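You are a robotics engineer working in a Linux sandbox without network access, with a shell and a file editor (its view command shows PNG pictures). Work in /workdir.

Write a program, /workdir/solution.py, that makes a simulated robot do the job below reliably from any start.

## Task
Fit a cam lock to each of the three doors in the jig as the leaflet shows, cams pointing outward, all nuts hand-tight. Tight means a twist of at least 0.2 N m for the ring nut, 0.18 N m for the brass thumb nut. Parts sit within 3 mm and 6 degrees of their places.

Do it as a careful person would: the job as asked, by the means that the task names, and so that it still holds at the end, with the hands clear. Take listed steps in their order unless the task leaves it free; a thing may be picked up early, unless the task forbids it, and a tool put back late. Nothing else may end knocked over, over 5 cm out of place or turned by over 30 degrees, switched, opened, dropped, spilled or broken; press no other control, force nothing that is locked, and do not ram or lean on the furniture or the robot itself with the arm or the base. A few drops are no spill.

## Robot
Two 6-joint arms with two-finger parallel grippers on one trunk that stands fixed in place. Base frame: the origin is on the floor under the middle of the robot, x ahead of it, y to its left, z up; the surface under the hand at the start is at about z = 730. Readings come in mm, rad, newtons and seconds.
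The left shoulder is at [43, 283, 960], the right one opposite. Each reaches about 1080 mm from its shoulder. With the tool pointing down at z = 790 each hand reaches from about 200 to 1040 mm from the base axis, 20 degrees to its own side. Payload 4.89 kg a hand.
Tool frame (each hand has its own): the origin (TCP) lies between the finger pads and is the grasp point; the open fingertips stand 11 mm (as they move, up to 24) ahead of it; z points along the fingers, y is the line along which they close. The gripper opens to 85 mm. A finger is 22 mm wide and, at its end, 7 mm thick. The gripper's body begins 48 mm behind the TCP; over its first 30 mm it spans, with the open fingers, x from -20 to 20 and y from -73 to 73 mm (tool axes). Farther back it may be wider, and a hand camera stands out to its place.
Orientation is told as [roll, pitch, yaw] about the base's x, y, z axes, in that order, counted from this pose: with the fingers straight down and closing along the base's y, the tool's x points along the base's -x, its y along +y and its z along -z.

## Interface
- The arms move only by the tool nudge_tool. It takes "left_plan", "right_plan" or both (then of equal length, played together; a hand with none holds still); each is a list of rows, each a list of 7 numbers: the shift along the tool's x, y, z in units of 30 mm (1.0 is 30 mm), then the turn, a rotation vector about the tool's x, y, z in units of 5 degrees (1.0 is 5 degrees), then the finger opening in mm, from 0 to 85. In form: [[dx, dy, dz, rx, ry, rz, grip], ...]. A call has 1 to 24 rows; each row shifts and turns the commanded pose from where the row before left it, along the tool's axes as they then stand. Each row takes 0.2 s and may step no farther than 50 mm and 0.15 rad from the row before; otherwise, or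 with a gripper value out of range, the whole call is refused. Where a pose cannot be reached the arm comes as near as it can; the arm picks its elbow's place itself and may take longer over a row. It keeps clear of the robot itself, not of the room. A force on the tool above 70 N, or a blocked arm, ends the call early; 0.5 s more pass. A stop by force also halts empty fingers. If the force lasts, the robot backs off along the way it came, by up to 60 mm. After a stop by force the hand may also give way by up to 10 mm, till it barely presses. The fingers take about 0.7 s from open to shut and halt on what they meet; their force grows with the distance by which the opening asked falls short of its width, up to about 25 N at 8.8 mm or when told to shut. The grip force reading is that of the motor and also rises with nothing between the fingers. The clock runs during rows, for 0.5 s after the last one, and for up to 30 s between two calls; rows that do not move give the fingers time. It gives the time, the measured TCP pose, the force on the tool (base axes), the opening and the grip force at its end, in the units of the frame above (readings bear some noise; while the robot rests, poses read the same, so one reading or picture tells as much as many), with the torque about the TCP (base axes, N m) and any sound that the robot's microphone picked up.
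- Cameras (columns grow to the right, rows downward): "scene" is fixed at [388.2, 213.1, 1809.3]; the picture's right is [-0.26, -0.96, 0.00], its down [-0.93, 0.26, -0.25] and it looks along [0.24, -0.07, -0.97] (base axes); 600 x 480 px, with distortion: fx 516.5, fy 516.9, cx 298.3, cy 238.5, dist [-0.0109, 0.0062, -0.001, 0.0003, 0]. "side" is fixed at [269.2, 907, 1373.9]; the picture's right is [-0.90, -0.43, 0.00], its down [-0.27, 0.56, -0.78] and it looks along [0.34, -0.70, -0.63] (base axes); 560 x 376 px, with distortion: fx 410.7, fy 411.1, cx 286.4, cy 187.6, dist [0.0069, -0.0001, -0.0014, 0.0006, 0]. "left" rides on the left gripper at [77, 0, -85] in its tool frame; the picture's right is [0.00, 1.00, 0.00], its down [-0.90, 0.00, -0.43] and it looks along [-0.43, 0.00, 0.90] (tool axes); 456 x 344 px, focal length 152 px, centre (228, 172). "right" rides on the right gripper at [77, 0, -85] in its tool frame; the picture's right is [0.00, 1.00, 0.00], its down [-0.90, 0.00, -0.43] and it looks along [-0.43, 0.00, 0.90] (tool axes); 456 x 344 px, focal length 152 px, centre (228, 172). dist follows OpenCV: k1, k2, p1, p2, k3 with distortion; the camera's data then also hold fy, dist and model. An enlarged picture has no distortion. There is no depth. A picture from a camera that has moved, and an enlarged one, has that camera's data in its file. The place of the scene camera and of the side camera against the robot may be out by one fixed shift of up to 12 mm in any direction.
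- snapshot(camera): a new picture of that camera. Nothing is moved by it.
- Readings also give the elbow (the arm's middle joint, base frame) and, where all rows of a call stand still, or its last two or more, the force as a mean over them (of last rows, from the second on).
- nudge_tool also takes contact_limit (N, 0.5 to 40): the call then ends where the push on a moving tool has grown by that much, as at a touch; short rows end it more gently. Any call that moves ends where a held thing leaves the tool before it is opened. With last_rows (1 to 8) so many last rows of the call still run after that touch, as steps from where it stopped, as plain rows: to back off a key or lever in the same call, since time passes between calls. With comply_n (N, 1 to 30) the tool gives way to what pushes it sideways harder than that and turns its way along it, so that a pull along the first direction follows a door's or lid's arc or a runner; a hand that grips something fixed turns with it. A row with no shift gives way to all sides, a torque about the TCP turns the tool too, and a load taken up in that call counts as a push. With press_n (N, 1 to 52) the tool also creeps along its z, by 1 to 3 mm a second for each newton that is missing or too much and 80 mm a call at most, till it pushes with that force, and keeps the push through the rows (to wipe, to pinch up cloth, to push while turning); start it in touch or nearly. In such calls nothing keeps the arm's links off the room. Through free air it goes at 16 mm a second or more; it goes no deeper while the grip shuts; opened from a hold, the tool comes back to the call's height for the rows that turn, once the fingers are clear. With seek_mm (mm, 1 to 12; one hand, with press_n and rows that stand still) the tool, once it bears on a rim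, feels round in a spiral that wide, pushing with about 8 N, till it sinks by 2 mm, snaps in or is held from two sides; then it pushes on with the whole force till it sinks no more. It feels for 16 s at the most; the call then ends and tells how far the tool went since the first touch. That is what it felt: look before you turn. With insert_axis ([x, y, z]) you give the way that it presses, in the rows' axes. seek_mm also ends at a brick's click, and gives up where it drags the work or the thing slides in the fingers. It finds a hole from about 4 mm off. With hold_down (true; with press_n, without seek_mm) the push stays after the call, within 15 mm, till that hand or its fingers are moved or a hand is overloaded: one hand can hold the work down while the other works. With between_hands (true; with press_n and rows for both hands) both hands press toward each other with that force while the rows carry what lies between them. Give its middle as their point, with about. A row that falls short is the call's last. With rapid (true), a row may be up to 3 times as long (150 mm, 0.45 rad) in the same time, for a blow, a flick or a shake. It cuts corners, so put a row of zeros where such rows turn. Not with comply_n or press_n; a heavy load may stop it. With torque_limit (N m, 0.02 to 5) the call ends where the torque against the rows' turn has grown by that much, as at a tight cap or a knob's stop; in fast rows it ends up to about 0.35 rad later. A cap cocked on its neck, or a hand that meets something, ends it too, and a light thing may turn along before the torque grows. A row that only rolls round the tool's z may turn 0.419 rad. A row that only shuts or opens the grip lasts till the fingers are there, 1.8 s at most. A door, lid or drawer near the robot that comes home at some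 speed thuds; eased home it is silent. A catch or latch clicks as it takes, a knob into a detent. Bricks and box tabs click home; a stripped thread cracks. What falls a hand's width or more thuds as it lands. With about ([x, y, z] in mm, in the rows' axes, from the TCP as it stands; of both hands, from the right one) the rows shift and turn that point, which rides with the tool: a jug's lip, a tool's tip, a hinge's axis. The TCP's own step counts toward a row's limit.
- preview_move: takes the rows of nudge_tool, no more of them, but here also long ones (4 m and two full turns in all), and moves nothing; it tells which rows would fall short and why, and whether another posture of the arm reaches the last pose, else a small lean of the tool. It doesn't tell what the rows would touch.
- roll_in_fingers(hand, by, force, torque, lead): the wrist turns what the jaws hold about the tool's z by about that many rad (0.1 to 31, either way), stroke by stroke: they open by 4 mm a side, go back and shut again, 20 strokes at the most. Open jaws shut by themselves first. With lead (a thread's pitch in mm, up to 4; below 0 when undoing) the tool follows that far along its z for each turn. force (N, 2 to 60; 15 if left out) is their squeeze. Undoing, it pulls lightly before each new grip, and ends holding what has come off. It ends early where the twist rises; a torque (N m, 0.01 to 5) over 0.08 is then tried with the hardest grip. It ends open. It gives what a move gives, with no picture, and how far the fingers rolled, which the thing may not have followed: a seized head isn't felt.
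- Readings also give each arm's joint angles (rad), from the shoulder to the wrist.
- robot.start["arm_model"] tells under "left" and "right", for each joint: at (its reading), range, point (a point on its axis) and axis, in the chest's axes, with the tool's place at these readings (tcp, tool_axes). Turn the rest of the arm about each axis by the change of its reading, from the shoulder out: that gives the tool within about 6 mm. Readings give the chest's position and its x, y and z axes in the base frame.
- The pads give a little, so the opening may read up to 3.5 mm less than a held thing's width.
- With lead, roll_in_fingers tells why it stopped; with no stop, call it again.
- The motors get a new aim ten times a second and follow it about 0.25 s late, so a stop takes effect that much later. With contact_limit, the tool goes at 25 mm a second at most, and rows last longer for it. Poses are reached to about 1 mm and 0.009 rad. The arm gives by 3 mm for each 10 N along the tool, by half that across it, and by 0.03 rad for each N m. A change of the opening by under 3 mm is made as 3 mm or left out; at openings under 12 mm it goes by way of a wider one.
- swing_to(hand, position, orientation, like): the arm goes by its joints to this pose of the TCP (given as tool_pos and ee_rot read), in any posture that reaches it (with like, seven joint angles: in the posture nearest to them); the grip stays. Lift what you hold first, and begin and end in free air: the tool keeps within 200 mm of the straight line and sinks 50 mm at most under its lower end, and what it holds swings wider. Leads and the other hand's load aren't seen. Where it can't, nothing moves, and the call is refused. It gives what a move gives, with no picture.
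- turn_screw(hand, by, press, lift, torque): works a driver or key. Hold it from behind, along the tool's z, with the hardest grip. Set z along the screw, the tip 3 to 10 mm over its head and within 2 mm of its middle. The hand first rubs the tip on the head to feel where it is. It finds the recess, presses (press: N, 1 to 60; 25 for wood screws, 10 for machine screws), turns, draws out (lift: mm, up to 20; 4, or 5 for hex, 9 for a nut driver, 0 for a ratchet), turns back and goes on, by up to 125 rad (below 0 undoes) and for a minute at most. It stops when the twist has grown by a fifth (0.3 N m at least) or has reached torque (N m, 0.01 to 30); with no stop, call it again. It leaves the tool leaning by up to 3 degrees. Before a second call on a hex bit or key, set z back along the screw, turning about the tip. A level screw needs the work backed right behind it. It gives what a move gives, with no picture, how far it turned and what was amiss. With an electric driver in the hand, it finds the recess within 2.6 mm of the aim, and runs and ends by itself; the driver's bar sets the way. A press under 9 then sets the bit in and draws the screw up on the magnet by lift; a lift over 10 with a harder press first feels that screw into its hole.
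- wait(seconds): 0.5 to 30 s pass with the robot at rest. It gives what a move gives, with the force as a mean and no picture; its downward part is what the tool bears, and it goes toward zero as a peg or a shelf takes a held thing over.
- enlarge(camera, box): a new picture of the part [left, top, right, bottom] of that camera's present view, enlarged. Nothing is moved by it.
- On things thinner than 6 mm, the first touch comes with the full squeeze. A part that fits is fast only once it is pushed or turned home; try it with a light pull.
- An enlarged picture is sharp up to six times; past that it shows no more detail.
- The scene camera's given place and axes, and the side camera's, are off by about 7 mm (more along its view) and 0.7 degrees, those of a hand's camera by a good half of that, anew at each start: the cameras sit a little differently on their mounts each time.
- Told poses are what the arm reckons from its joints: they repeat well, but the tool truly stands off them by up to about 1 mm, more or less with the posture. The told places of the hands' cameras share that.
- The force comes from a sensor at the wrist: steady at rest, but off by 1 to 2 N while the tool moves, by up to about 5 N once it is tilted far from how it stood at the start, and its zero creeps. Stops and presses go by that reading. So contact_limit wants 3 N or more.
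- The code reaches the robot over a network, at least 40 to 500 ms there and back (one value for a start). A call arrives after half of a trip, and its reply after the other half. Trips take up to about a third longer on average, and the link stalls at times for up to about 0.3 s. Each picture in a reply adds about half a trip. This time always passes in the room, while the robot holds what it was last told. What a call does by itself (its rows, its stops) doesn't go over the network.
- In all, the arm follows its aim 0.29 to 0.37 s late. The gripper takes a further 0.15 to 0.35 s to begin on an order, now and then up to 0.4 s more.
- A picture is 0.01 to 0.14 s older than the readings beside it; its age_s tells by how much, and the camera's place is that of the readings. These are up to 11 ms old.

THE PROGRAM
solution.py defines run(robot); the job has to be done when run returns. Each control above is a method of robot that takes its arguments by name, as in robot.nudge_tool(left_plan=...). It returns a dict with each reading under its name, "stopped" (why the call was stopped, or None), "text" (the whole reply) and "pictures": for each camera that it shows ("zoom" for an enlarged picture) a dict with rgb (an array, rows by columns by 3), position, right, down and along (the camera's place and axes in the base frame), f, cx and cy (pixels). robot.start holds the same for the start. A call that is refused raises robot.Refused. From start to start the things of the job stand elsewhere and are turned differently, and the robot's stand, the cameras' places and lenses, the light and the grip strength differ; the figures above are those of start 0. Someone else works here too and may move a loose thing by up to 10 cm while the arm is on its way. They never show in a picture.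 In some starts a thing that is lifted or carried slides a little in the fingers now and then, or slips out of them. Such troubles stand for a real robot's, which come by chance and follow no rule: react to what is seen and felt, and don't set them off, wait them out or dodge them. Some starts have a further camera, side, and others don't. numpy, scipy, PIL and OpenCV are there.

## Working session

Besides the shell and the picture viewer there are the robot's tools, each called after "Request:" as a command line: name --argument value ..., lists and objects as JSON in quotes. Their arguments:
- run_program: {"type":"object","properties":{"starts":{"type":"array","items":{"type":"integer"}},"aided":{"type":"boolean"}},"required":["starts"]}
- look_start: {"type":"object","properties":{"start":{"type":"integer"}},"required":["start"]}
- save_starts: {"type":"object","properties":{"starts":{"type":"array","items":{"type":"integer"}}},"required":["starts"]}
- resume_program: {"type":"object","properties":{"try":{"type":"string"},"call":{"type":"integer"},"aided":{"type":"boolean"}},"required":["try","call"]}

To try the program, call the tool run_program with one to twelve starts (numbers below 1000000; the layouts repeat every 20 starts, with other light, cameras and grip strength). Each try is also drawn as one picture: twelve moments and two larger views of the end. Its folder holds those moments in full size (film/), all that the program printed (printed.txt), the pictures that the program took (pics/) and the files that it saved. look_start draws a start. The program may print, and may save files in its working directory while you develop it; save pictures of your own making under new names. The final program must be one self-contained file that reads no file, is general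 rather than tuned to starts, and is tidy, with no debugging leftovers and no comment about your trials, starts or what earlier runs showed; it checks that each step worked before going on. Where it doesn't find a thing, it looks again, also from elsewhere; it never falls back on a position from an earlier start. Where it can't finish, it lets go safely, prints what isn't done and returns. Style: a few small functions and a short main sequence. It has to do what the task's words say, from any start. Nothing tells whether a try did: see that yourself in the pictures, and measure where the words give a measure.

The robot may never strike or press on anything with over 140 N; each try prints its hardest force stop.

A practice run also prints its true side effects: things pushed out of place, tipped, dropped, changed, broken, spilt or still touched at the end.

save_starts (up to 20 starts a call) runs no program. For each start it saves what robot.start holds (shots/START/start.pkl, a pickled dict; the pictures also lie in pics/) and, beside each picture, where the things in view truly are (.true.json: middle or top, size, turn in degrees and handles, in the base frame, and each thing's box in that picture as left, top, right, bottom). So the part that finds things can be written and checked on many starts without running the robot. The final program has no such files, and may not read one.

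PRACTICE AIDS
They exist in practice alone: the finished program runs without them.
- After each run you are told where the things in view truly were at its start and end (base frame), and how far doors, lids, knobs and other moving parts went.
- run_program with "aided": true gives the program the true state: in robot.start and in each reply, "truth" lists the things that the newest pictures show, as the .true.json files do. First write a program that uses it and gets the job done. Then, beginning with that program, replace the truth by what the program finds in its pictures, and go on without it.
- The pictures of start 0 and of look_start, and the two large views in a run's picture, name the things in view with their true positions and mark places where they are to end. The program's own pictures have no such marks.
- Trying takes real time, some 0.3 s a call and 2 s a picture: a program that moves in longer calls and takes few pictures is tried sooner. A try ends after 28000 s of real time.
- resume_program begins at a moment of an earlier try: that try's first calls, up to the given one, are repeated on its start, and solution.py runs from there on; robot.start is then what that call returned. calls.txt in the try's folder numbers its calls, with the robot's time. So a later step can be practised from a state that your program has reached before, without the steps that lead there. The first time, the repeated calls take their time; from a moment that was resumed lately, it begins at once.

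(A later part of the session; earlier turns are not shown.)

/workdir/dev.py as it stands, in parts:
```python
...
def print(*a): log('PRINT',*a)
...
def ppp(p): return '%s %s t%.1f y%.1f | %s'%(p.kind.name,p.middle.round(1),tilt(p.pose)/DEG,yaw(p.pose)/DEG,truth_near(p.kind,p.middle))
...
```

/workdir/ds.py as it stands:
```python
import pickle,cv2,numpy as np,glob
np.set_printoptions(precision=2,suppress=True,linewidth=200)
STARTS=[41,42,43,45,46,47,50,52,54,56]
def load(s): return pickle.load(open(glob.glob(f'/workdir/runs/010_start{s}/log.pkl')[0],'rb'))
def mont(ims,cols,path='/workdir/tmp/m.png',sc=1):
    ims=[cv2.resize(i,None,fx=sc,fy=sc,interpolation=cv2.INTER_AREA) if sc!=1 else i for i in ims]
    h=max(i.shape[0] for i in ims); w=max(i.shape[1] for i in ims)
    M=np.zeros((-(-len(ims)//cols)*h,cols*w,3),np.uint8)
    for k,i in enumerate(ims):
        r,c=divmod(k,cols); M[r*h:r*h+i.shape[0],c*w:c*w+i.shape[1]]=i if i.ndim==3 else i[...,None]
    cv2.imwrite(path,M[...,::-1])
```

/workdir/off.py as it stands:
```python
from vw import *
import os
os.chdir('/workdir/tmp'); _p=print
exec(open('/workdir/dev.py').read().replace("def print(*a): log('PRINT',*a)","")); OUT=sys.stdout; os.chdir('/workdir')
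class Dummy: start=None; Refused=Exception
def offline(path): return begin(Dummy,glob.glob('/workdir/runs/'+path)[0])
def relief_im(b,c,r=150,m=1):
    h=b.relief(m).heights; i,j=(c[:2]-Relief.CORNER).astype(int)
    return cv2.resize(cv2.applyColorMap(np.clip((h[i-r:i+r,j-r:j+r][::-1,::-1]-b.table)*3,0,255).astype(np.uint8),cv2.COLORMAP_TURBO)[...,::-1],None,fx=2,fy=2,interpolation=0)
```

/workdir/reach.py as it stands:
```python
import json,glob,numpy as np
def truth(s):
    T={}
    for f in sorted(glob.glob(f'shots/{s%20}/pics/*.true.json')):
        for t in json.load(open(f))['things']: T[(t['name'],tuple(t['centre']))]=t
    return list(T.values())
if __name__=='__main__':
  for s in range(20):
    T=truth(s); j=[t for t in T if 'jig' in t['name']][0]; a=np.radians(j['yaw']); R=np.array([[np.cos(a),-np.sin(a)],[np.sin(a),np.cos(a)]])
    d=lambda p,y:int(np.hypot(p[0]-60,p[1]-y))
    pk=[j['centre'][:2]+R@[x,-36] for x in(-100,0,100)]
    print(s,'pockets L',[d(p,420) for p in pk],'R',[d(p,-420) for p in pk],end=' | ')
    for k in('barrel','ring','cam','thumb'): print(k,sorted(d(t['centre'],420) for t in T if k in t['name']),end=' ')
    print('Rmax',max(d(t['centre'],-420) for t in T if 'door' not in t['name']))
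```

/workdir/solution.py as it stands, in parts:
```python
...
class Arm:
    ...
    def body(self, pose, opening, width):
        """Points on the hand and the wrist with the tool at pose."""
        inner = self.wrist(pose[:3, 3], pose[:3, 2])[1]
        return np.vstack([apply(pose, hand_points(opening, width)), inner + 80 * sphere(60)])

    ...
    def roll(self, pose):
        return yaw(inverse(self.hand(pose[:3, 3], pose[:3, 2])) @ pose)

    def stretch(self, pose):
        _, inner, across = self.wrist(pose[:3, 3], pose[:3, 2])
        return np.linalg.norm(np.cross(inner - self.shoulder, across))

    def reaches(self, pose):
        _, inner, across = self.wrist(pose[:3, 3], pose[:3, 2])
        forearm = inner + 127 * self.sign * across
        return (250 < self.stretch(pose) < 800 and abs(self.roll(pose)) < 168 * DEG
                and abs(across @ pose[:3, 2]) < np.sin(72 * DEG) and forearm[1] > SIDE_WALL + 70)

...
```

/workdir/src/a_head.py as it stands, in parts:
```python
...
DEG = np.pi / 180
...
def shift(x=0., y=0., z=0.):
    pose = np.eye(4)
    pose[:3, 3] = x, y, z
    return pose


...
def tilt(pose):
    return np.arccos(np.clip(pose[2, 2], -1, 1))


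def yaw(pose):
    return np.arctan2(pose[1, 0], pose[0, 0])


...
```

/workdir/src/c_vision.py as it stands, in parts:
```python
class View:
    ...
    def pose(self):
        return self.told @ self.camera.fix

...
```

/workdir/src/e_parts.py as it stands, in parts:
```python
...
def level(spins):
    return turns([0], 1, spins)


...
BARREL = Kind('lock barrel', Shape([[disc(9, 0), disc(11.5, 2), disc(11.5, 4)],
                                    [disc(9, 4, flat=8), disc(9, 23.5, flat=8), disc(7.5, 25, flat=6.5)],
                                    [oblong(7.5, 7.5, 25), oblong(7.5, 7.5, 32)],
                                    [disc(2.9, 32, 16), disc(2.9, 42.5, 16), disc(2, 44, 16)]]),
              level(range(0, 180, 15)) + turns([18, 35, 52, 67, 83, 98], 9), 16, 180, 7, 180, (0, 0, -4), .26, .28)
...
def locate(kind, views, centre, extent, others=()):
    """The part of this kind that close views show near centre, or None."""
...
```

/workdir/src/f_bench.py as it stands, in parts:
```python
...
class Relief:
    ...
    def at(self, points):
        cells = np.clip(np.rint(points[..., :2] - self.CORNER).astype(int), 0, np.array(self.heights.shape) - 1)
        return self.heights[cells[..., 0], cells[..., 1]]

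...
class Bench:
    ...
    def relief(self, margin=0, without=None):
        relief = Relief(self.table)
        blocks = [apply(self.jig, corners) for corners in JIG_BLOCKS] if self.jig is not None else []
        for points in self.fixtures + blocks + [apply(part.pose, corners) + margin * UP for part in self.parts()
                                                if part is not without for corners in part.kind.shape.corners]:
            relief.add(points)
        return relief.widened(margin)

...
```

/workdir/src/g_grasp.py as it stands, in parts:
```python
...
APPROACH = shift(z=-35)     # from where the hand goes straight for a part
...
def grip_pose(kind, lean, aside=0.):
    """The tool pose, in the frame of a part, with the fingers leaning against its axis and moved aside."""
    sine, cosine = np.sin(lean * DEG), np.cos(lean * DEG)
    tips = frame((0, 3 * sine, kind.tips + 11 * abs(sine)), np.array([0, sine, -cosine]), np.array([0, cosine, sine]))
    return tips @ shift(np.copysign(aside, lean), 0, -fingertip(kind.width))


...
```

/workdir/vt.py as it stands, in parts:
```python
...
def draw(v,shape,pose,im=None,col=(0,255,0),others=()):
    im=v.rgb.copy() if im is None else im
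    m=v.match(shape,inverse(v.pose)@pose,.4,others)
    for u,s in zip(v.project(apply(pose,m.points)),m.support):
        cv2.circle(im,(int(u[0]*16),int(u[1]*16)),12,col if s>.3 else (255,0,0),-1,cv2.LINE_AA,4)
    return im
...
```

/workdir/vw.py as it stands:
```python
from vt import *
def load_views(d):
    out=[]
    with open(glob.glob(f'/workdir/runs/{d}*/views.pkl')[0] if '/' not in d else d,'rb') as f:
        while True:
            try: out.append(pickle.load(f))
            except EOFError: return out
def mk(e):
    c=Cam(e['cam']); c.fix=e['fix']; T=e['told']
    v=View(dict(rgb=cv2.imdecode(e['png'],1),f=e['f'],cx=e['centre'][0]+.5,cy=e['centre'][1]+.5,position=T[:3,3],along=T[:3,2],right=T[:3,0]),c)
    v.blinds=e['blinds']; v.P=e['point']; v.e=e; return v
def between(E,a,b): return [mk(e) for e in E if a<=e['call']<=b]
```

View /workdir/tmp/m.png

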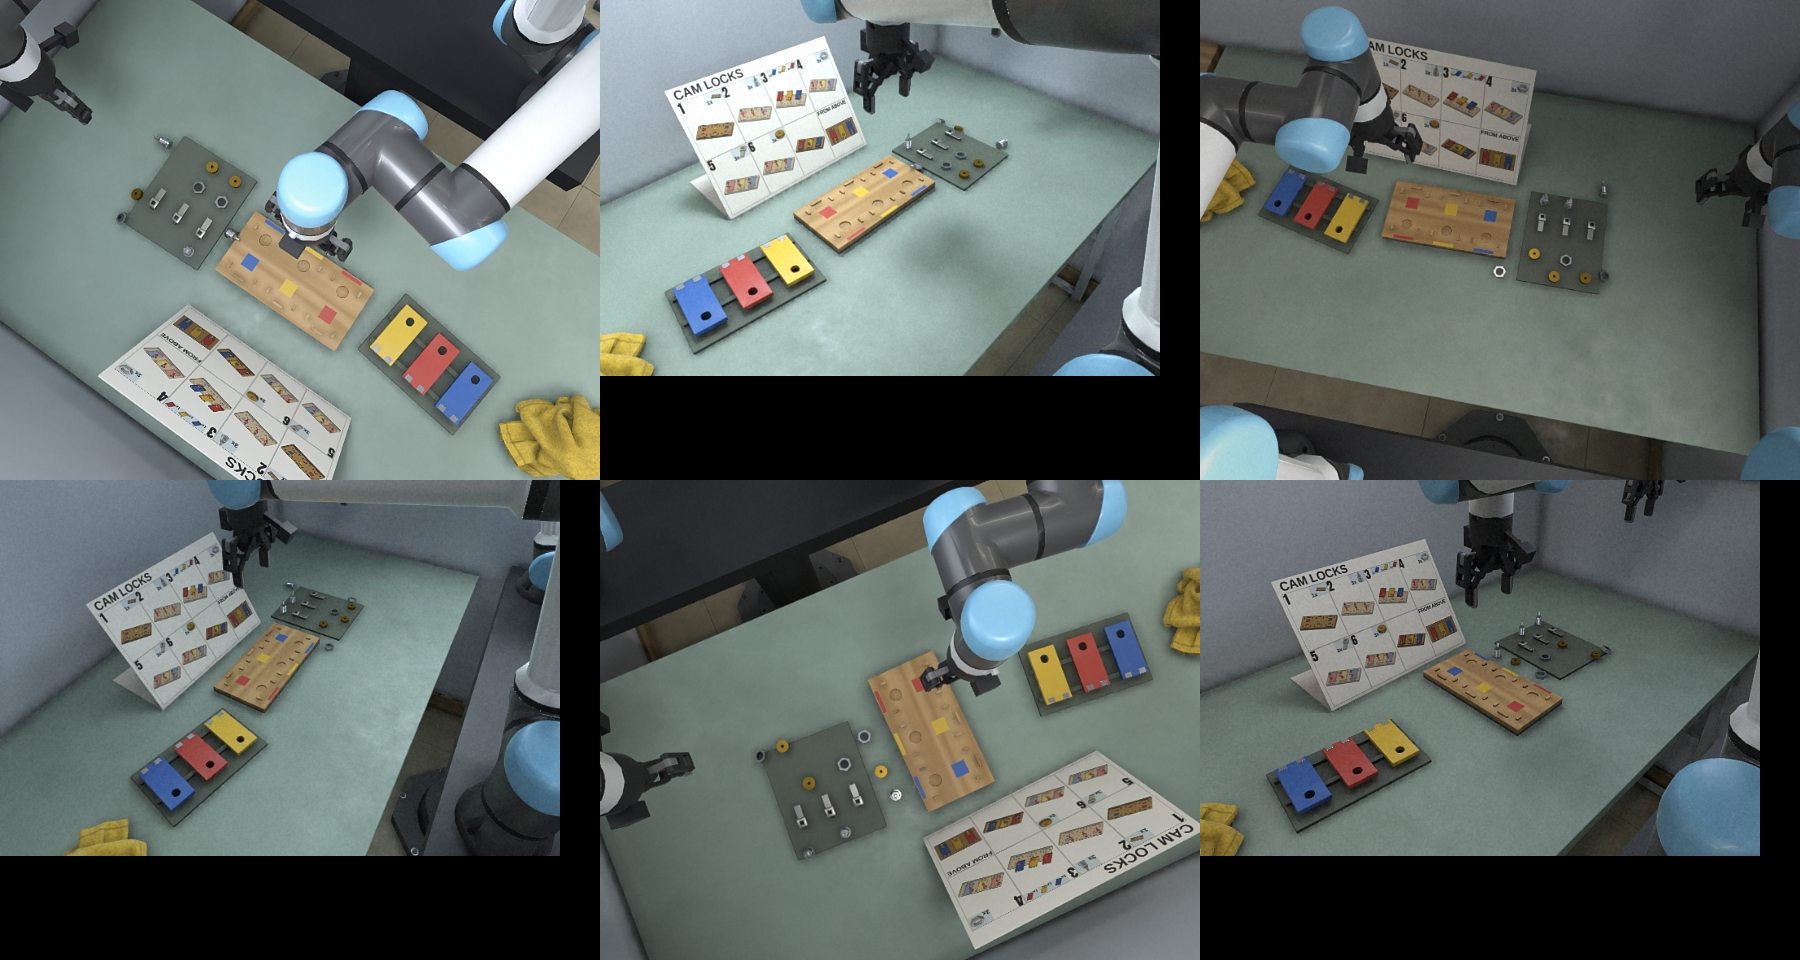

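```bash
cd /workdir; cat > t16.py <<'EOF'
from off import *
from reach import truth
for s in range(20):
    T=truth(s); 
    print(s,max(t['centre'][1] for t in T if 'door' in t['name']),[(t['name'][:14],t['centre'],t['size']) for t in T if not any(k in t['name'] for k in('door','barrel','nut','cam','jig','leaflet'))])
b=offline('022_start103/state_121.pkl'); E=load_views('022_start103')
part=[p for p in b.loose if p.kind is BARREL][0]
V=[v for v in between(E,140,146) if v.e['by']=='close_views'][:3]
part.pose=locate(BARREL,V,np.array([573,-260,739.]),(16,16,10)).pose
print(ppp(part),part.pose[:3,2],b.table)
r=b.relief(1,without=part)
for arm in b.arms:
  for lean in range(54,67,6):
    for spin in level(range(0,360,10)):
      for aside in (0,4):
        tool=part.pose@spin@grip_pose(BARREL,lean,aside)@shift(z=-3)
        if np.pi-tilt(tool)<54*DEG and abs(tool[2,1])<.1:
            pts=arm.body(tool,23,16); c=pts[:,2]-r.at(pts)
            print(arm.side,lean,aside,round(yaw(spin)/DEG),arm.reaches(tool),arm.reaches(tool@APPROACH),'roll %.0f str %.0f'%(arm.roll(tool)/DEG,arm.stretch(tool)),c.min().round(1),pts[c.argmin()].round())
EOF
OMP_NUM_THREADS=1 python3 t16.py
```

```text
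0 607.0 []
1 585.0 []
2 627.0 []
3 581.0 []
4 633.0 []
5 627.0 []
6 584.0 []
7 623.0 []
8 580.0 []
9 450.0 []
10 482.0 []
11 565.0 []
12 485.0 []
13 634.0 []
14 627.0 []
15 577.0 []
16 571.0 []
17 637.0 []
18 522.0 []
19 567.0 []
121 0 locate lock barrel [ 573.3 -260.2  739.2] t96.5 y-19.0 | None []
lock barrel [ 573.3 -260.2  739.2] t96.5 y-19.0 | None [-0.33 -0.94 -0.11] 729.586955683707
right 54 0 180 False False roll -88 str 347 1.7 [ 589. -270.  731.]
right 54 4 180 False False roll -89 str 346 -1.0 [ 588. -272.  729.]
right 60 0 180 False False roll -85 str 355 2.6 [ 589. -271.  732.]
right 60 4 180 False False roll -86 str 353 0.2 [ 588. -274.  730.]
right 66 0 180 False False roll -82 str 364 3.5 [ 589. -272.  733.]
right 66 4 180 False False roll -83 str 363 1.5 [ 587. -275.  731.]
left 54 0 180 False False roll -132 str 873 1.7 [ 589. -270.  731.]
left 54 4 180 False False roll -132 str 875 -1.0 [ 588. -272.  729.]
left 60 0 180 False False roll -128 str 856 2.6 [ 589. -271.  732.]
left 60 4 180 False False roll -129 str 858 0.2 [ 588. -274.  730.]
left 66 0 180 False False roll -125 str 838 3.5 [ 589. -272.  733.]
left 66 4 180 False False roll -126 str 841 1.5 [ 587. -275.  731.]
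```

```bash
cd /workdir; grep -n -v "spin\|barrel err" runs/022_start103/out.txt | cut -c1-330 | sed -n 46,80p | grep -v "locate\|plan "; python3 - <<'EOF'
import json
for s in range(20): print(s,[round(x) for x in json.load(open(f'/workdir/shots/{s}/pics/000_scene.json'))['position']],end=' ')
EOF
grep -n -v "spin\|barrel err" runs/022_start102/out.txt | cut -c1-200 | sed -n 14,60p
```

```text
47:173 304 picked [ 568.6 -267.2  761.8] F[ 0.1 -2.4  3.1] T[0.22 0.05 0.17] w16.4/24
48:174 310   > nudge_tool {} ['left hand out of reach, approached as far as the arm can: row 18 (row 18: the arm would meet the other arm; short by 1.0 mm and 0.105 rad)']
49:175 310   > nudge_tool {} ['left hand out of reach, approached as far as the arm can: row 1 (row 1: the arm would meet the other arm; short by 1.0 mm and 0.14 rad)']
50:175 310 PRINT Trying again: the left arm did not get there: out of reach.
51:176 312   > nudge_tool {} ['left hand out of reach, approached as far as the arm can: row 1 (row 1: the arm would meet the other arm; short by 3.0 mm and 0.14 rad)']
52:176 312 PRINT Trying again: the left arm did not get there: out of reach.
53:177 314   > nudge_tool {} ['left hand out of reach, approached as far as the arm can: row 1 (row 1: the arm would meet the other arm; short by 3.0 mm and 0.14 rad)']
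54:177 314 PRINT Trying again: the left arm did not get there: out of reach.
55:178 316   > nudge_tool {} ['left hand out of reach, approached as far as the arm can: row 1 (row 1: the arm would meet the other arm; short by 3.0 mm and 0.14 rad)']
56:178 316 PRINT Trying again: the left arm did not get there: out of reach.
57:179 318   > nudge_tool {} ['left hand out of reach, approached as far as the arm can: row 1 (row 1: the arm would meet the other arm; short by 3.0 mm and 0.14 rad)']
58:179 318 PRINT Trying again: the left arm did not get there: out of reach.
59:180 320   > nudge_tool {} ['left hand out of reach, approached as far as the arm can: row 1 (row 1: the arm would meet the other arm; short by 3.0 mm and 0.14 rad)']
60:180 320 PRINT Trying again: the left arm did not get there: out of reach.
61:181 322   > nudge_tool {} ['left hand out of reach, approached as far as the arm can: row 1 (row 1: the arm would meet the other arm; short by 3.0 mm and 0.14 rad)']
62:181 322 PRINT Trying again: the left arm did not get there: out of reach.
63:182 324   > nudge_tool {} ['left hand out of reach, approached as far as the arm can: row 1 (row 1: the arm would meet the other arm; short by 3.0 mm and 0.14 rad)']
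64:182 324 PRINT Trying again: the left arm did not get there: out of reach.
65:182 324 PRINT Stopped: the lock barrel of door 3 could not be fitted. Not done: lock barrel 3, door 1, door 2, door 3, ring nut 1, ring nut 2, ring nut 3, cam 1, cam 2, cam 3, thumb nut 1, thumb nut 2, thumb nut 3
66:183 326   > nudge_tool {} ['left hand out of reach, approached as far as the arm can: row 1 (row 1: the arm would meet the other arm; short by 3.0 mm and 0.14 rad)']
67:184 326 END 0 barrel z768 y0
68:185 326 END 1 barrel z768 y0
69:186 326 END 2 
0 [388, 213, 1809] 1 [367, 37, 1828] 2 [382, -34, 1842] 3 [729, 222, 1828] 4 [253, 14, 1803] 5 [682, 66, 1818] 6 [759, 328, 1784] 7 [419, 209, 1830] 8 [442, -94, 1814] 9 [726, -4, 1826] 10 [281, -212, 2097] 11 [422, 6, 1785] 12 [347, -165, 1805] 13 [765, 316, 1813] 14 [357, -60, 1763] 15 [133, -25, 2076] 16 [193, -84, 2097] 17 [385, -60, 1782] 18 [934, 131, 1785] 19 [742, 148, 1832] 14:82 138 STATE done
15:82 138 ===== lock barrel 1
16:88 147 locate lock barrel [756.8 -80.5 760.3] t0.1 y90.5 | true d[ 0.2  0.5 -0.3] y-90.0 t0 [0.52]
17:88 147 locate cam [695.8 -80.5 749.3] t2.0 y-90.5 | true d[ 0.2  0.5 -0.3] y-90.0 t0 [0.54]
18:88 147 plan left open 28 lean 0 slant 0 roll -27 tip [0. 0. 7.]
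19:96 163 picked [757.  -80.1 769.6] F[ 0.  -0.1  0.1] T[ 0.01  0.04 -0.01] w16.0/41
20:100 168 seat [ 0.01 -0.35  0.2 ] y-0.1 [ 0.01 -0.35  0.2 ] y-0.1 []
21:102 170 hold [-0.12 -0.08 -0.17] [-0.    0.47  0.  ] [0.49, 0.48] w 16.0
22:108 185   > nudge_tool {'contact_limit': 4} ['stopped in row 15 (left hand): CONTACT']
23:108 185 mounted, gap 0.37 [631.6 209.6 777.4] F[0.3 0.2 1. ] T[ 0.    0.   -0.01] w16.0/41
24:116 194 locate lock barrel [631.5 209.4 768.1] t0.1 y89.7 | true d[ 0.5  0.6 -0.1] y-90.0 t0 [0.58]
25:117 194 DONE lock barrel 1 barrel z768 y0
26:117 194 STATE done
27:117 194 ===== lock barrel 2
28:123 202 locate lock barrel [ 601.  -221.4  739. ] t98.2 y-8.3 | true d[ 0.   0.4 -0. ] y-6.0 t98 [0.43]
29:123 202 plan left None
30:123 202 plan right None
31:123 202 plan left open 28 lean 96 slant 2 roll 47 tip [-2.3 -1.9 17.9]
32:131 217 picked [ 600.6 -217.7  761. ] F[-0.4  0.1  1.3] T[-0.03 -0.09  0.  ] w17.2/41
33:132 219   > nudge_tool {} ['stopped in row 5 (left hand): the held thing left the tool; the commanded pose is now the measured one']
34:132 219 PRINT Trying again: the left arm did not get there: stopped in row 5 (left hand): the held thing left the tool; the commanded pose is now the measured one.
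35:140 229 locate lock barrel NONE [0.19]
36:155 237 survey 13 missing [] bad []
37:161 250 locate lock barrel [ 600.9 -220.8  738.7] t98.6 y-10.1 | true d[ 0.1 -0.2  0.3] y-8.0 t98 [0.28]
38:161 250 plan right None
39:161 250 plan left None
40:161 250 plan right open 28 lean 96 slant 3 roll -84 tip [-2.3 -1.9 17.9]
41:169 266 picked [ 601.2 -217.8  760.3] F[ 0.1 -0.1  0.3] T[-0.01 -0.01  0.  ] w17.2/41
42:171 272   > nudge_tool {'contact_limit': 4} ['stopped in row 11 (right hand): CONTACT']
43:173 276 put down lock barrel [ 572.5 -260.2  738.8] t98.0 y-28.7 | true d[-0.5 -0.8  0.2] y-28.0 t98
44:179 283 locate lock barrel [ 572.  -260.1  738.4] t98.3 y-27.0 | true d[-0.  -0.9  0.6] y-28.0 t98 [0.26]
45:179 283 plan right None
46:179 283 plan left None
47:179 283 plan right open 28 lean 96 slant 3 roll -67 tip [-1.9 -2.3 17.9]
48:187 298 picked [ 572.9 -257.   761.1] F[ 0.3 -0.3  0.8] T[0.04 0.02 0.01] w17.5/41
49:189 304   > nudge_tool {'contact_limit': 4} ['stopped in row 11 (right hand): CONTACT']
50:191 308 put down lock barrel [ 572.4 -260.3  738.4] t98.3 y-27.4 | true d[-0.4 -0.7  0.6] y-28.0 t98
51:197 315 locate lock barrel NONE [0.25]
52:197 315 PRINT Trying again: the lock barrel is not where it was seen.
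53:205 326 locate lock barrel NONE [0.14]
54:219 332 survey 13 missing [] bad []
55:225 345 locate lock barrel [ 572.4 -260.5  738.7] t98.3 y-27.3 | true d[-0.4 -0.5  0.3] y-28.0 t98 [0.28]
56:225 345 plan right None
57:225 345 plan left None
58:225 345 plan right open 28 lean 96 slant 3 roll -67 tip [-1.9 -2.3 17.9]
59:230 357 picked [ 572.9 -257.   760.6] F[-0.3  0.   0.3] T[-0.01 -0.03  0.03] w17.2/41
60:232 363   > nudge_tool {'contact_limit': 4} ['stopped in row 12 (right hand): CONTACT']
```

```bash
cd /workdir; for d in runs/022*; do echo "== $d"; grep -E "=====|left the tool|PRINT" $d/out.txt | awk '/=====/{h=$4" "$5" "$6; next} /nudge_tool/{next} {print "["h"]", $0}' | sed 's/; the commanded.*//; s/PRINT Trying again: //; s/did not get there: stopped in//' | cut -c1-130 | uniq -f4 -c | head -14; done
```

```text
== runs/022_start100
      1 [door 0 ] 249 450 the left arm  row 8 (left hand): the held thing left the tool
      1 [ring nut 2] 392 712 the ring nut is not on its seat.
      1 [cam 0 ] 701 1275 the left arm  row 6 (left hand): the held thing left the tool
      1 [thumb nut 0] 991 1923 PRINT All three locks are fitted.
== runs/022_start101
      1 [lock barrel 1] 98 156 the lock barrel is no longer where it was.
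      1 [lock barrel 2] 229 357 the lock barrel does not stand.
      1 [lock barrel 2] 321 497 the lock barrel does not stand.
      1 [lock barrel 2] 415 639 the lock barrel does not stand.
      1 [lock barrel 2] 502 772 the lock barrel does not stand.
      1 [lock barrel 2] 592 910 the lock barrel does not stand.
      1 [lock barrel 2] 681 1046 the lock barrel does not stand.
      1 [lock barrel 2] 768 1179 the lock barrel does not stand.
      1 [lock barrel 2] 853 1310 the lock barrel does not stand.
      1 [lock barrel 2] 853 1310 PRINT Stopped: the lock barrel of door 3 could not be fitted. Not done: lock barrel 3, door 1, door 2, do
== runs/022_start102
      1 [lock barrel 2] 132 219 the left arm  row 5 (left hand): the held thing left the tool
      1 [lock barrel 2] 197 315 the lock barrel is not where it was seen.
      1 [lock barrel 2] 256 402 the lock barrel is not where it was seen.
      1 [lock barrel 2] 333 450 the lock barrel is not where it was seen.
      1 [lock barrel 2] 410 498 the lock barrel is not where it was seen.
      1 [lock barrel 2] 487 547 the lock barrel is not where it was seen.
      1 [lock barrel 2] 564 595 the lock barrel is not where it was seen.
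      1 [lock barrel 2] 641 644 the lock barrel is not where it was seen.
      1 [lock barrel 2] 641 644 PRINT Stopped: the lock barrel of door 3 could not be fitted. Not done: lock barrel 3, door 1, door 2, doo
== runs/022_start103
      1 [lock barrel 2] 175 310 the left arm did not get there: out of reach.
      1 [lock barrel 2] 176 312 the left arm did not get there: out of reach.
      1 [lock barrel 2] 177 314 the left arm did not get there: out of reach.
      1 [lock barrel 2] 178 316 the left arm did not get there: out of reach.
      1 [lock barrel 2] 179 318 the left arm did not get there: out of reach.
      1 [lock barrel 2] 180 320 the left arm did not get there: out of reach.
      1 [lock barrel 2] 181 322 the left arm did not get there: out of reach.
      1 [lock barrel 2] 182 324 the left arm did not get there: out of reach.
      1 [lock barrel 2] 182 324 PRINT Stopped: the lock barrel of door 3 could not be fitted. Not done: lock barrel 3, door 1, door 2, doo
== runs/022_start104
      1 [door 2 ] 255 424 there is no way to grip the door.
      1 [door 2 ] 277 453 there is no way to grip the door.
      1 [door 2 ] 299 480 there is no way to grip the door.
      1 [door 2 ] 321 507 there is no way to grip the door.
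      1 [door 2 ] 343 534 there is no way to grip the door.
      1 [door 2 ] 365 562 there is no way to grip the door.
      1 [door 2 ] 387 589 there is no way to grip the door.
      1 [door 2 ] 409 616 there is no way to grip the door.
      1 [door 2 ] 409 616 PRINT Stopped: the door of door 3 could not be fitted. Not done: door 3, ring nut 1, ring nut 2, ring nut 3, cam
== runs/022_start105
      1 [door 2 ] 153 254 there is no way to grip the door.
      1 [door 2 ] 177 281 there is no way to grip the door.
      1 [door 2 ] 201 307 there is no way to grip the door.
      1 [door 2 ] 225 332 there is no way to grip the door.
      1 [door 2 ] 249 358 there is no way to grip the door.
      1 [door 2 ] 273 384 there is no way to grip the door.
      1 [door 2 ] 297 410 there is no way to grip the door.
      1 [door 2 ] 321 435 there is no way to grip the door.
      1 [door 2 ] 321 435 PRINT Stopped: the door of door 3 could not be fitted. Not done: door 1, door 2, door 3, ring nut 1, ring nut 2,
== runs/022_start106
      1 [lock barrel 0] 99 144 the left arm  row 6 (left hand): the held thing left the tool
      1 [thumb nut 2] 1049 2123 PRINT All three locks are fitted.
== runs/022_start107
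      1 [lock barrel 2] 145 246 the right arm  row 5 (right hand): the held thing left the tool
      1 [lock barrel 2] 173 278 the lock barrel is no longer where it was.
      1 [cam 1 ] 680 1124 the left arm  row 5 (left hand): the held thing left the tool
      1 [cam 1 ] 710 1163 the fingers did not close on the cam.
      1 [thumb nut 2] 1017 1784 PRINT All three locks are fitted.
== runs/022_start108
      1 [ring nut 2] 666 1174 the barrel does not stay straight.
      1 [ring nut 2] 747 1281 the barrel does not stay straight.
      1 [ring nut 2] 816 1380 the ring nut does not take.
      1 [ring nut 2] 887 1484 the ring nut does not take.
      1 [ring nut 2] 958 1587 the ring nut does not take.
      1 [ring nut 2] 1029 1691 the ring nut does not take.
      1 [ring nut 2] 1100 1794 the ring nut does not take.
      1 [ring nut 2] 1171 1896 the ring nut does not take.
      1 [ring nut 2] 1171 1896 PRINT Stopped: the ring nut of door 3 could not be fitted. Not done: ring nut 3, cam 1, cam 2, cam 3, thumb
== runs/022_start109
      1 [lock barrel 2] 162 289 the lock barrel is not where it was seen.
      1 [lock barrel 2] 211 368 the right arm  row 4 (right hand): the held thing left the tool
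      1 [lock barrel 2] 293 506 the lock barrel does not stand.
      1 [lock barrel 2] 381 654 the lock barrel does not stand.
      1 [lock barrel 2] 449 766 the right arm  row 6 (right hand): the held thing left the tool
      1 [ring nut 0] 638 1082 the left arm  row 16 (left hand): the held thing left the tool
      1 [ring nut 1] 919 1557 the barrel does not stay straight.
      1 [ring nut 1] 1001 1662 the barrel does not stay straight.
      1 [ring nut 1] 1036 1710 the right arm did not get there: out of reach.
      1 [ring nut 1] 1112 1810 the barrel does not stay straight.
      1 [ring nut 2] 1296 2107 the barrel does not stay straight.
      1 [ring nut 2] 1363 2203 the ring nut does not take.
      1 [thumb nut 0] 1541 2464 the left arm  row 7 (left hand): the held thing left the tool
      1 [thumb nut 0] 1599 2560 the fingers did not close on the thumb nut.
```

```bash
cd /workdir; python3 - <<'EOF'
from PIL import Image
W=Image.new('RGB',(1800,1152))
for s in range(20): W.paste(Image.open(f'shots/{s}/pics/000_scene.png').resize((360,288)),((s%5)*360,(s//5)*288))
W.save('tmp/m.png')
EOF
```

```text
(no output)
```

View /workdir/tmp/m.png

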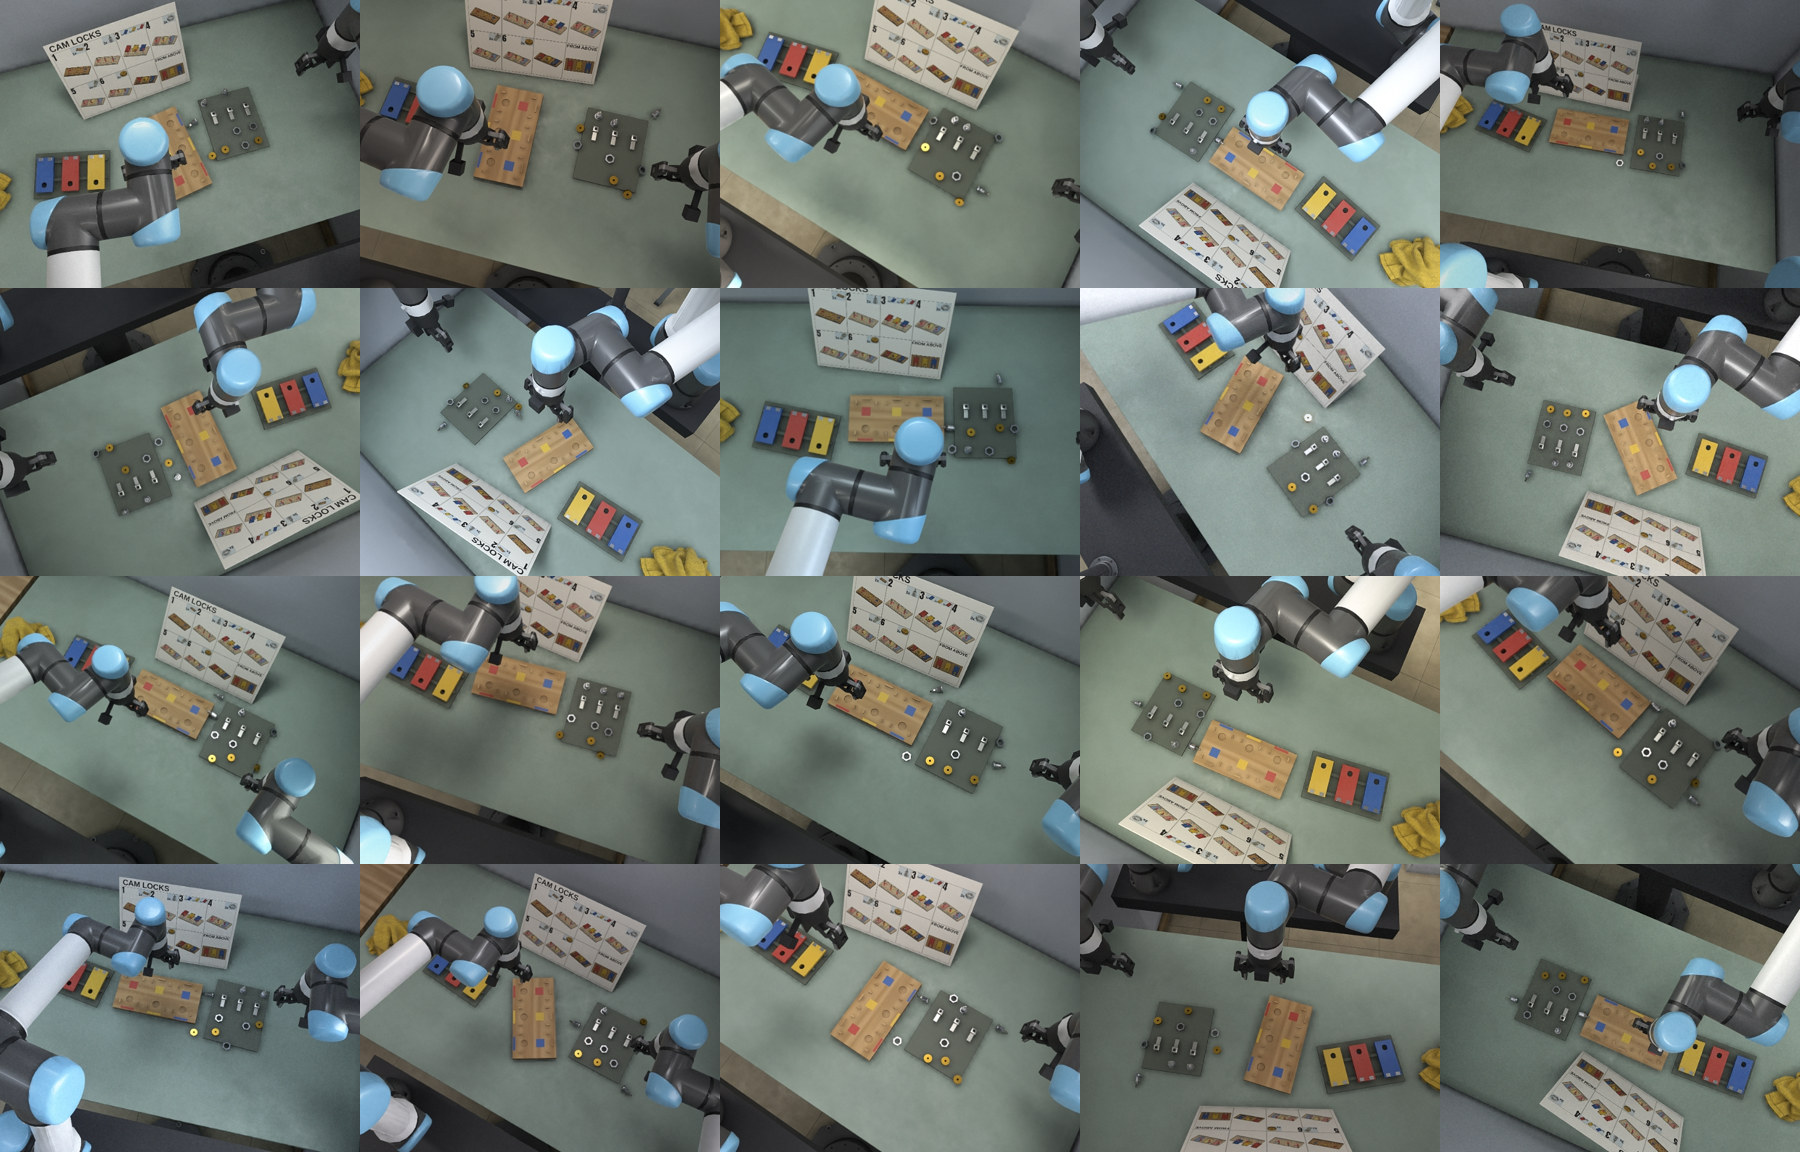

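```bash
cd /workdir; cat vt.py | sed -n 1,40p; grep -n -v "spin\|barrel err" runs/022_start109/out.txt | cut -c1-170 | awk '$1+0>0' | sed -n '/===== thumb nut 0/,/DONE thumb nut 0/p' | grep -v "plan\|seat\|hold" | head -40
```

```text
import sys,time,types,importlib
from ds import *
exec(''.join(open(f).read() for f in sorted(glob.glob('/workdir/src/*.py'))))
class Cam:
    def __init__(s,name): s.name,s.fix,s.arm=name,np.eye(4),None
    def told(s,p): return picture_pose(p)
class FakeArm:
    def __init__(s,e): s.tool,s.width=e['tool'],e['w']
    blinds=Arm.blinds
def views(L,tag,cams,name=None):
    out=[]
    for e in L:
        if e['tag']==tag and (name is None or e['cam']==name):
            c=cams[e['cam']]; c.arm=FakeArm(e) if e['tool'] is not None else None
            v=View(e['pic'],c); v.P=e['P']; out.append(v)
    return out
def draw(v,shape,pose,im=None,col=(0,255,0),others=()):
    im=v.rgb.copy() if im is None else im
    m=v.match(shape,inverse(v.pose)@pose,.4,others)
    for u,s in zip(v.project(apply(pose,m.points)),m.support):
        cv2.circle(im,(int(u[0]*16),int(u[1]*16)),12,col if s>.3 else (255,0,0),-1,cv2.LINE_AA,4)
    return im
FIX=pickle.load(open('/workdir/tmp/fix.pkl','rb'))
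def setup(s):
    L=load(s); cams={n:Cam(n) for n in('scene','left','right')}
    for n in cams: cams[n].fix=FIX[s][n]
    return L,cams,FIX[s]['J']
614:1525 2434 ===== thumb nut 0
615:1533 2450 locate thumb nut [ 606.8 -176.   744.1] t1.1 y4.5 | true d[ 0.2 -0.  -0.1] y34.0 t0 [0.52]
617:1540 2462 picked [ 606.8 -175.   766.3] F[-0.1  0.6  1. ] T[-0.15 -0.02 -0.01] w24.4/21
618:1541 2464   > nudge_tool {} ['stopped in row 7 (left hand): the held thing left the tool; the commanded pose is now the measured one']
619:1541 2464 PRINT Trying again: the left arm did not get there: stopped in row 7 (left hand): the held thing left the tool; the commanded pose is now the measured one.
620:1549 2474 locate thumb nut NONE [0.29]
621:1555 2479 survey 3 missing [] bad []
622:1562 2492 locate thumb nut [ 627.8 -132.3  738.1] t19.9 y2.8 | true d[ 0.2 -0.7 -0.1] y-59.0 t20 [0.54]
625:1567 2502 picked [ 632.9 -128.4  761.9] F[0.9 0.9 1.2] T[-0.15  0.1   0.01] w24.4/21
626:1569 2509   > nudge_tool {'contact_limit': 4} ['stopped in row 11 (left hand): CONTACT']
627:1571 2512 put down thumb nut [ 539.2 -120.   735.9] t0.2 y0.0 | true d[-0.2 -0.   0.1] y-67.0 t0
628:1577 2518 locate thumb nut [ 539.3 -119.9  736.1] t1.1 y0.1 | true d[-0.3 -0.1 -0.1] y-67.0 t0 [0.62]
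630:1583 2530 picked [ 538.7 -119.3  756. ] F[-0.3  0.8  1.4] T[-0.12 -0.01  0.  ] w24.4/21
633:1594 2548   > nudge_tool {'contact_limit': 4} ['stopped in row 11 (left hand): CONTACT']
634:1594 2548 mounted, gap 8.27 [730.1 130.  820. ] F[0.4 1.6 1.2] T[-0.27  0.05  0.  ] w24.4/21
636:1599 2560 PRINT Trying again: the fingers did not close on the thumb nut.
637:1607 2570 locate thumb nut NONE [0.22]
638:1652 2576 survey 3 missing [] bad ['thumb nut [624.7  76.5 773.1] t96.1 y40.5 | true d[ 51.3  30.5 -14.1] y135.0 t27']
639:1658 2605 locate thumb nut [ 621.  -241.4  743.7] t0.5 y-1.2 | true d[ 0.  -0.6  0.3] y-89.0 t0 [0.55]
641:1666 2622 picked [ 621.3 -241.7  766.2] F[0.4 1.6 2.2] T[-0.27  0.09 -0.02] w26.4/21
644:1677 2640   > nudge_tool {'contact_limit': 4} ['stopped in row 13 (left hand): CONTACT']
645:1677 2640 mounted, gap 6.81 [731.4 130.6 813.5] F[0.3 1.4 1.8] T[-0.25 -0.01 -0.03] w26.0/21
653:1713 2756   > nudge_tool {'press_n': 4, 'torque_limit': 0.08} ['stopped in row 7 (left hand): the torque grew by the amount asked; the commanded pose is now the measu
659:1722 2768 TIGHT thumb nut 0.28 24.4 20.7
660:1731 2779 locate thumb nut [732.4 131.3 785.2] t0.9 y2.0 | true d[-0.4 -0.3 -0.2] y-11.0 t0 [0.54]
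661:1732 2779 DONE thumb nut 0 door z756 y-1 barrel z768 y1 cam z775 y1 ring z765 y146 brass z785 y132
```

```bash
cd /workdir; sed -n 629,637p runs/022_start109/out.txt | cut -c1-220; sed -n '1594,1600p' runs/022_start109/calls.txt | cut -c1-200; grep -h " hold " runs/022*/out.txt | awk '{$1="";$2="";print}' | tr -d '[],' | awk '{m=sqrt($2^2+$4^2); r=sqrt($6^2); if (m>1||r>2) print}'; cat > t17.py <<'EOF'
from off import *
E=load_views('022_start109')
V=between(E,1584,1592)
ims=[cv2.resize(v.rgb,(456,344)) for v in V]
E=load_views('022_start102')
V=[v for v in between(E,192,197) if v.e['by']=='close_views']
BARREL.near=0
p=locate(BARREL,V,np.array([572,-260,739.]),(16,16,10))
ims2=[draw(v,BARREL.shape,p.pose) for v in V]
from PIL import Image
Image.fromarray(np.vstack([np.hstack(ims[:3]),np.hstack(ims2)])).save('tmp/m.png')
print([v.floor for v in V])
EOF
OMP_NUM_THREADS=1 python3 t17.py
```

```text
1577 2518 plan left open 38 lean 0 slant 1 roll 7 tip [0.  0.  2.5]
1583 2530 picked [ 538.7 -119.3  756. ] F[-0.3  0.8  1.4] T[-0.12 -0.01  0.  ] w24.4/21
1587 2536 seat [ 0.21 -0.36  0.  ] y0.0 [ 0.21 -0.36  0.  ] y0.0 [0.54]
1589 2538 hold [-3.1   0.11  6.18] [ 0.   -2.03 -0.  ] [0.2, 0.53] w 24.4
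1594 2548   > nudge_tool {'contact_limit': 4} ['stopped in row 11 (left hand): CONTACT']
1594 2548 mounted, gap 8.27 [730.1 130.  820. ] F[0.4 1.6 1.2] T[-0.27  0.05  0.  ] w24.4/21
1595 2552 spin 209 z819.8 F [-0.5  0.4  4.5] T0.02 w24.4
1599 2560 PRINT Trying again: the fingers did not close on the thumb nut.
1607 2570 locate thumb nut NONE [0.22]
1594 2547.7 s nudge_tool
1595 2551.7 s nudge_tool
1596 2553.6 s nudge_tool
1597 2557.3 s nudge_tool
1598 2558.5 s nudge_tool
1599 2560.5 s nudge_tool
1600 2562.5 s nudge_tool
  hold -3.1 0.11 6.18  0. -2.03 -0.  0.2 0.53 w 24.4
0 0 locate lock barrel [ 572.3 -260.4  738.4] t98.0 y-26.8 | None []
[np.float32(3.264897), np.float32(3.3188455), np.float32(3.251028)]
```

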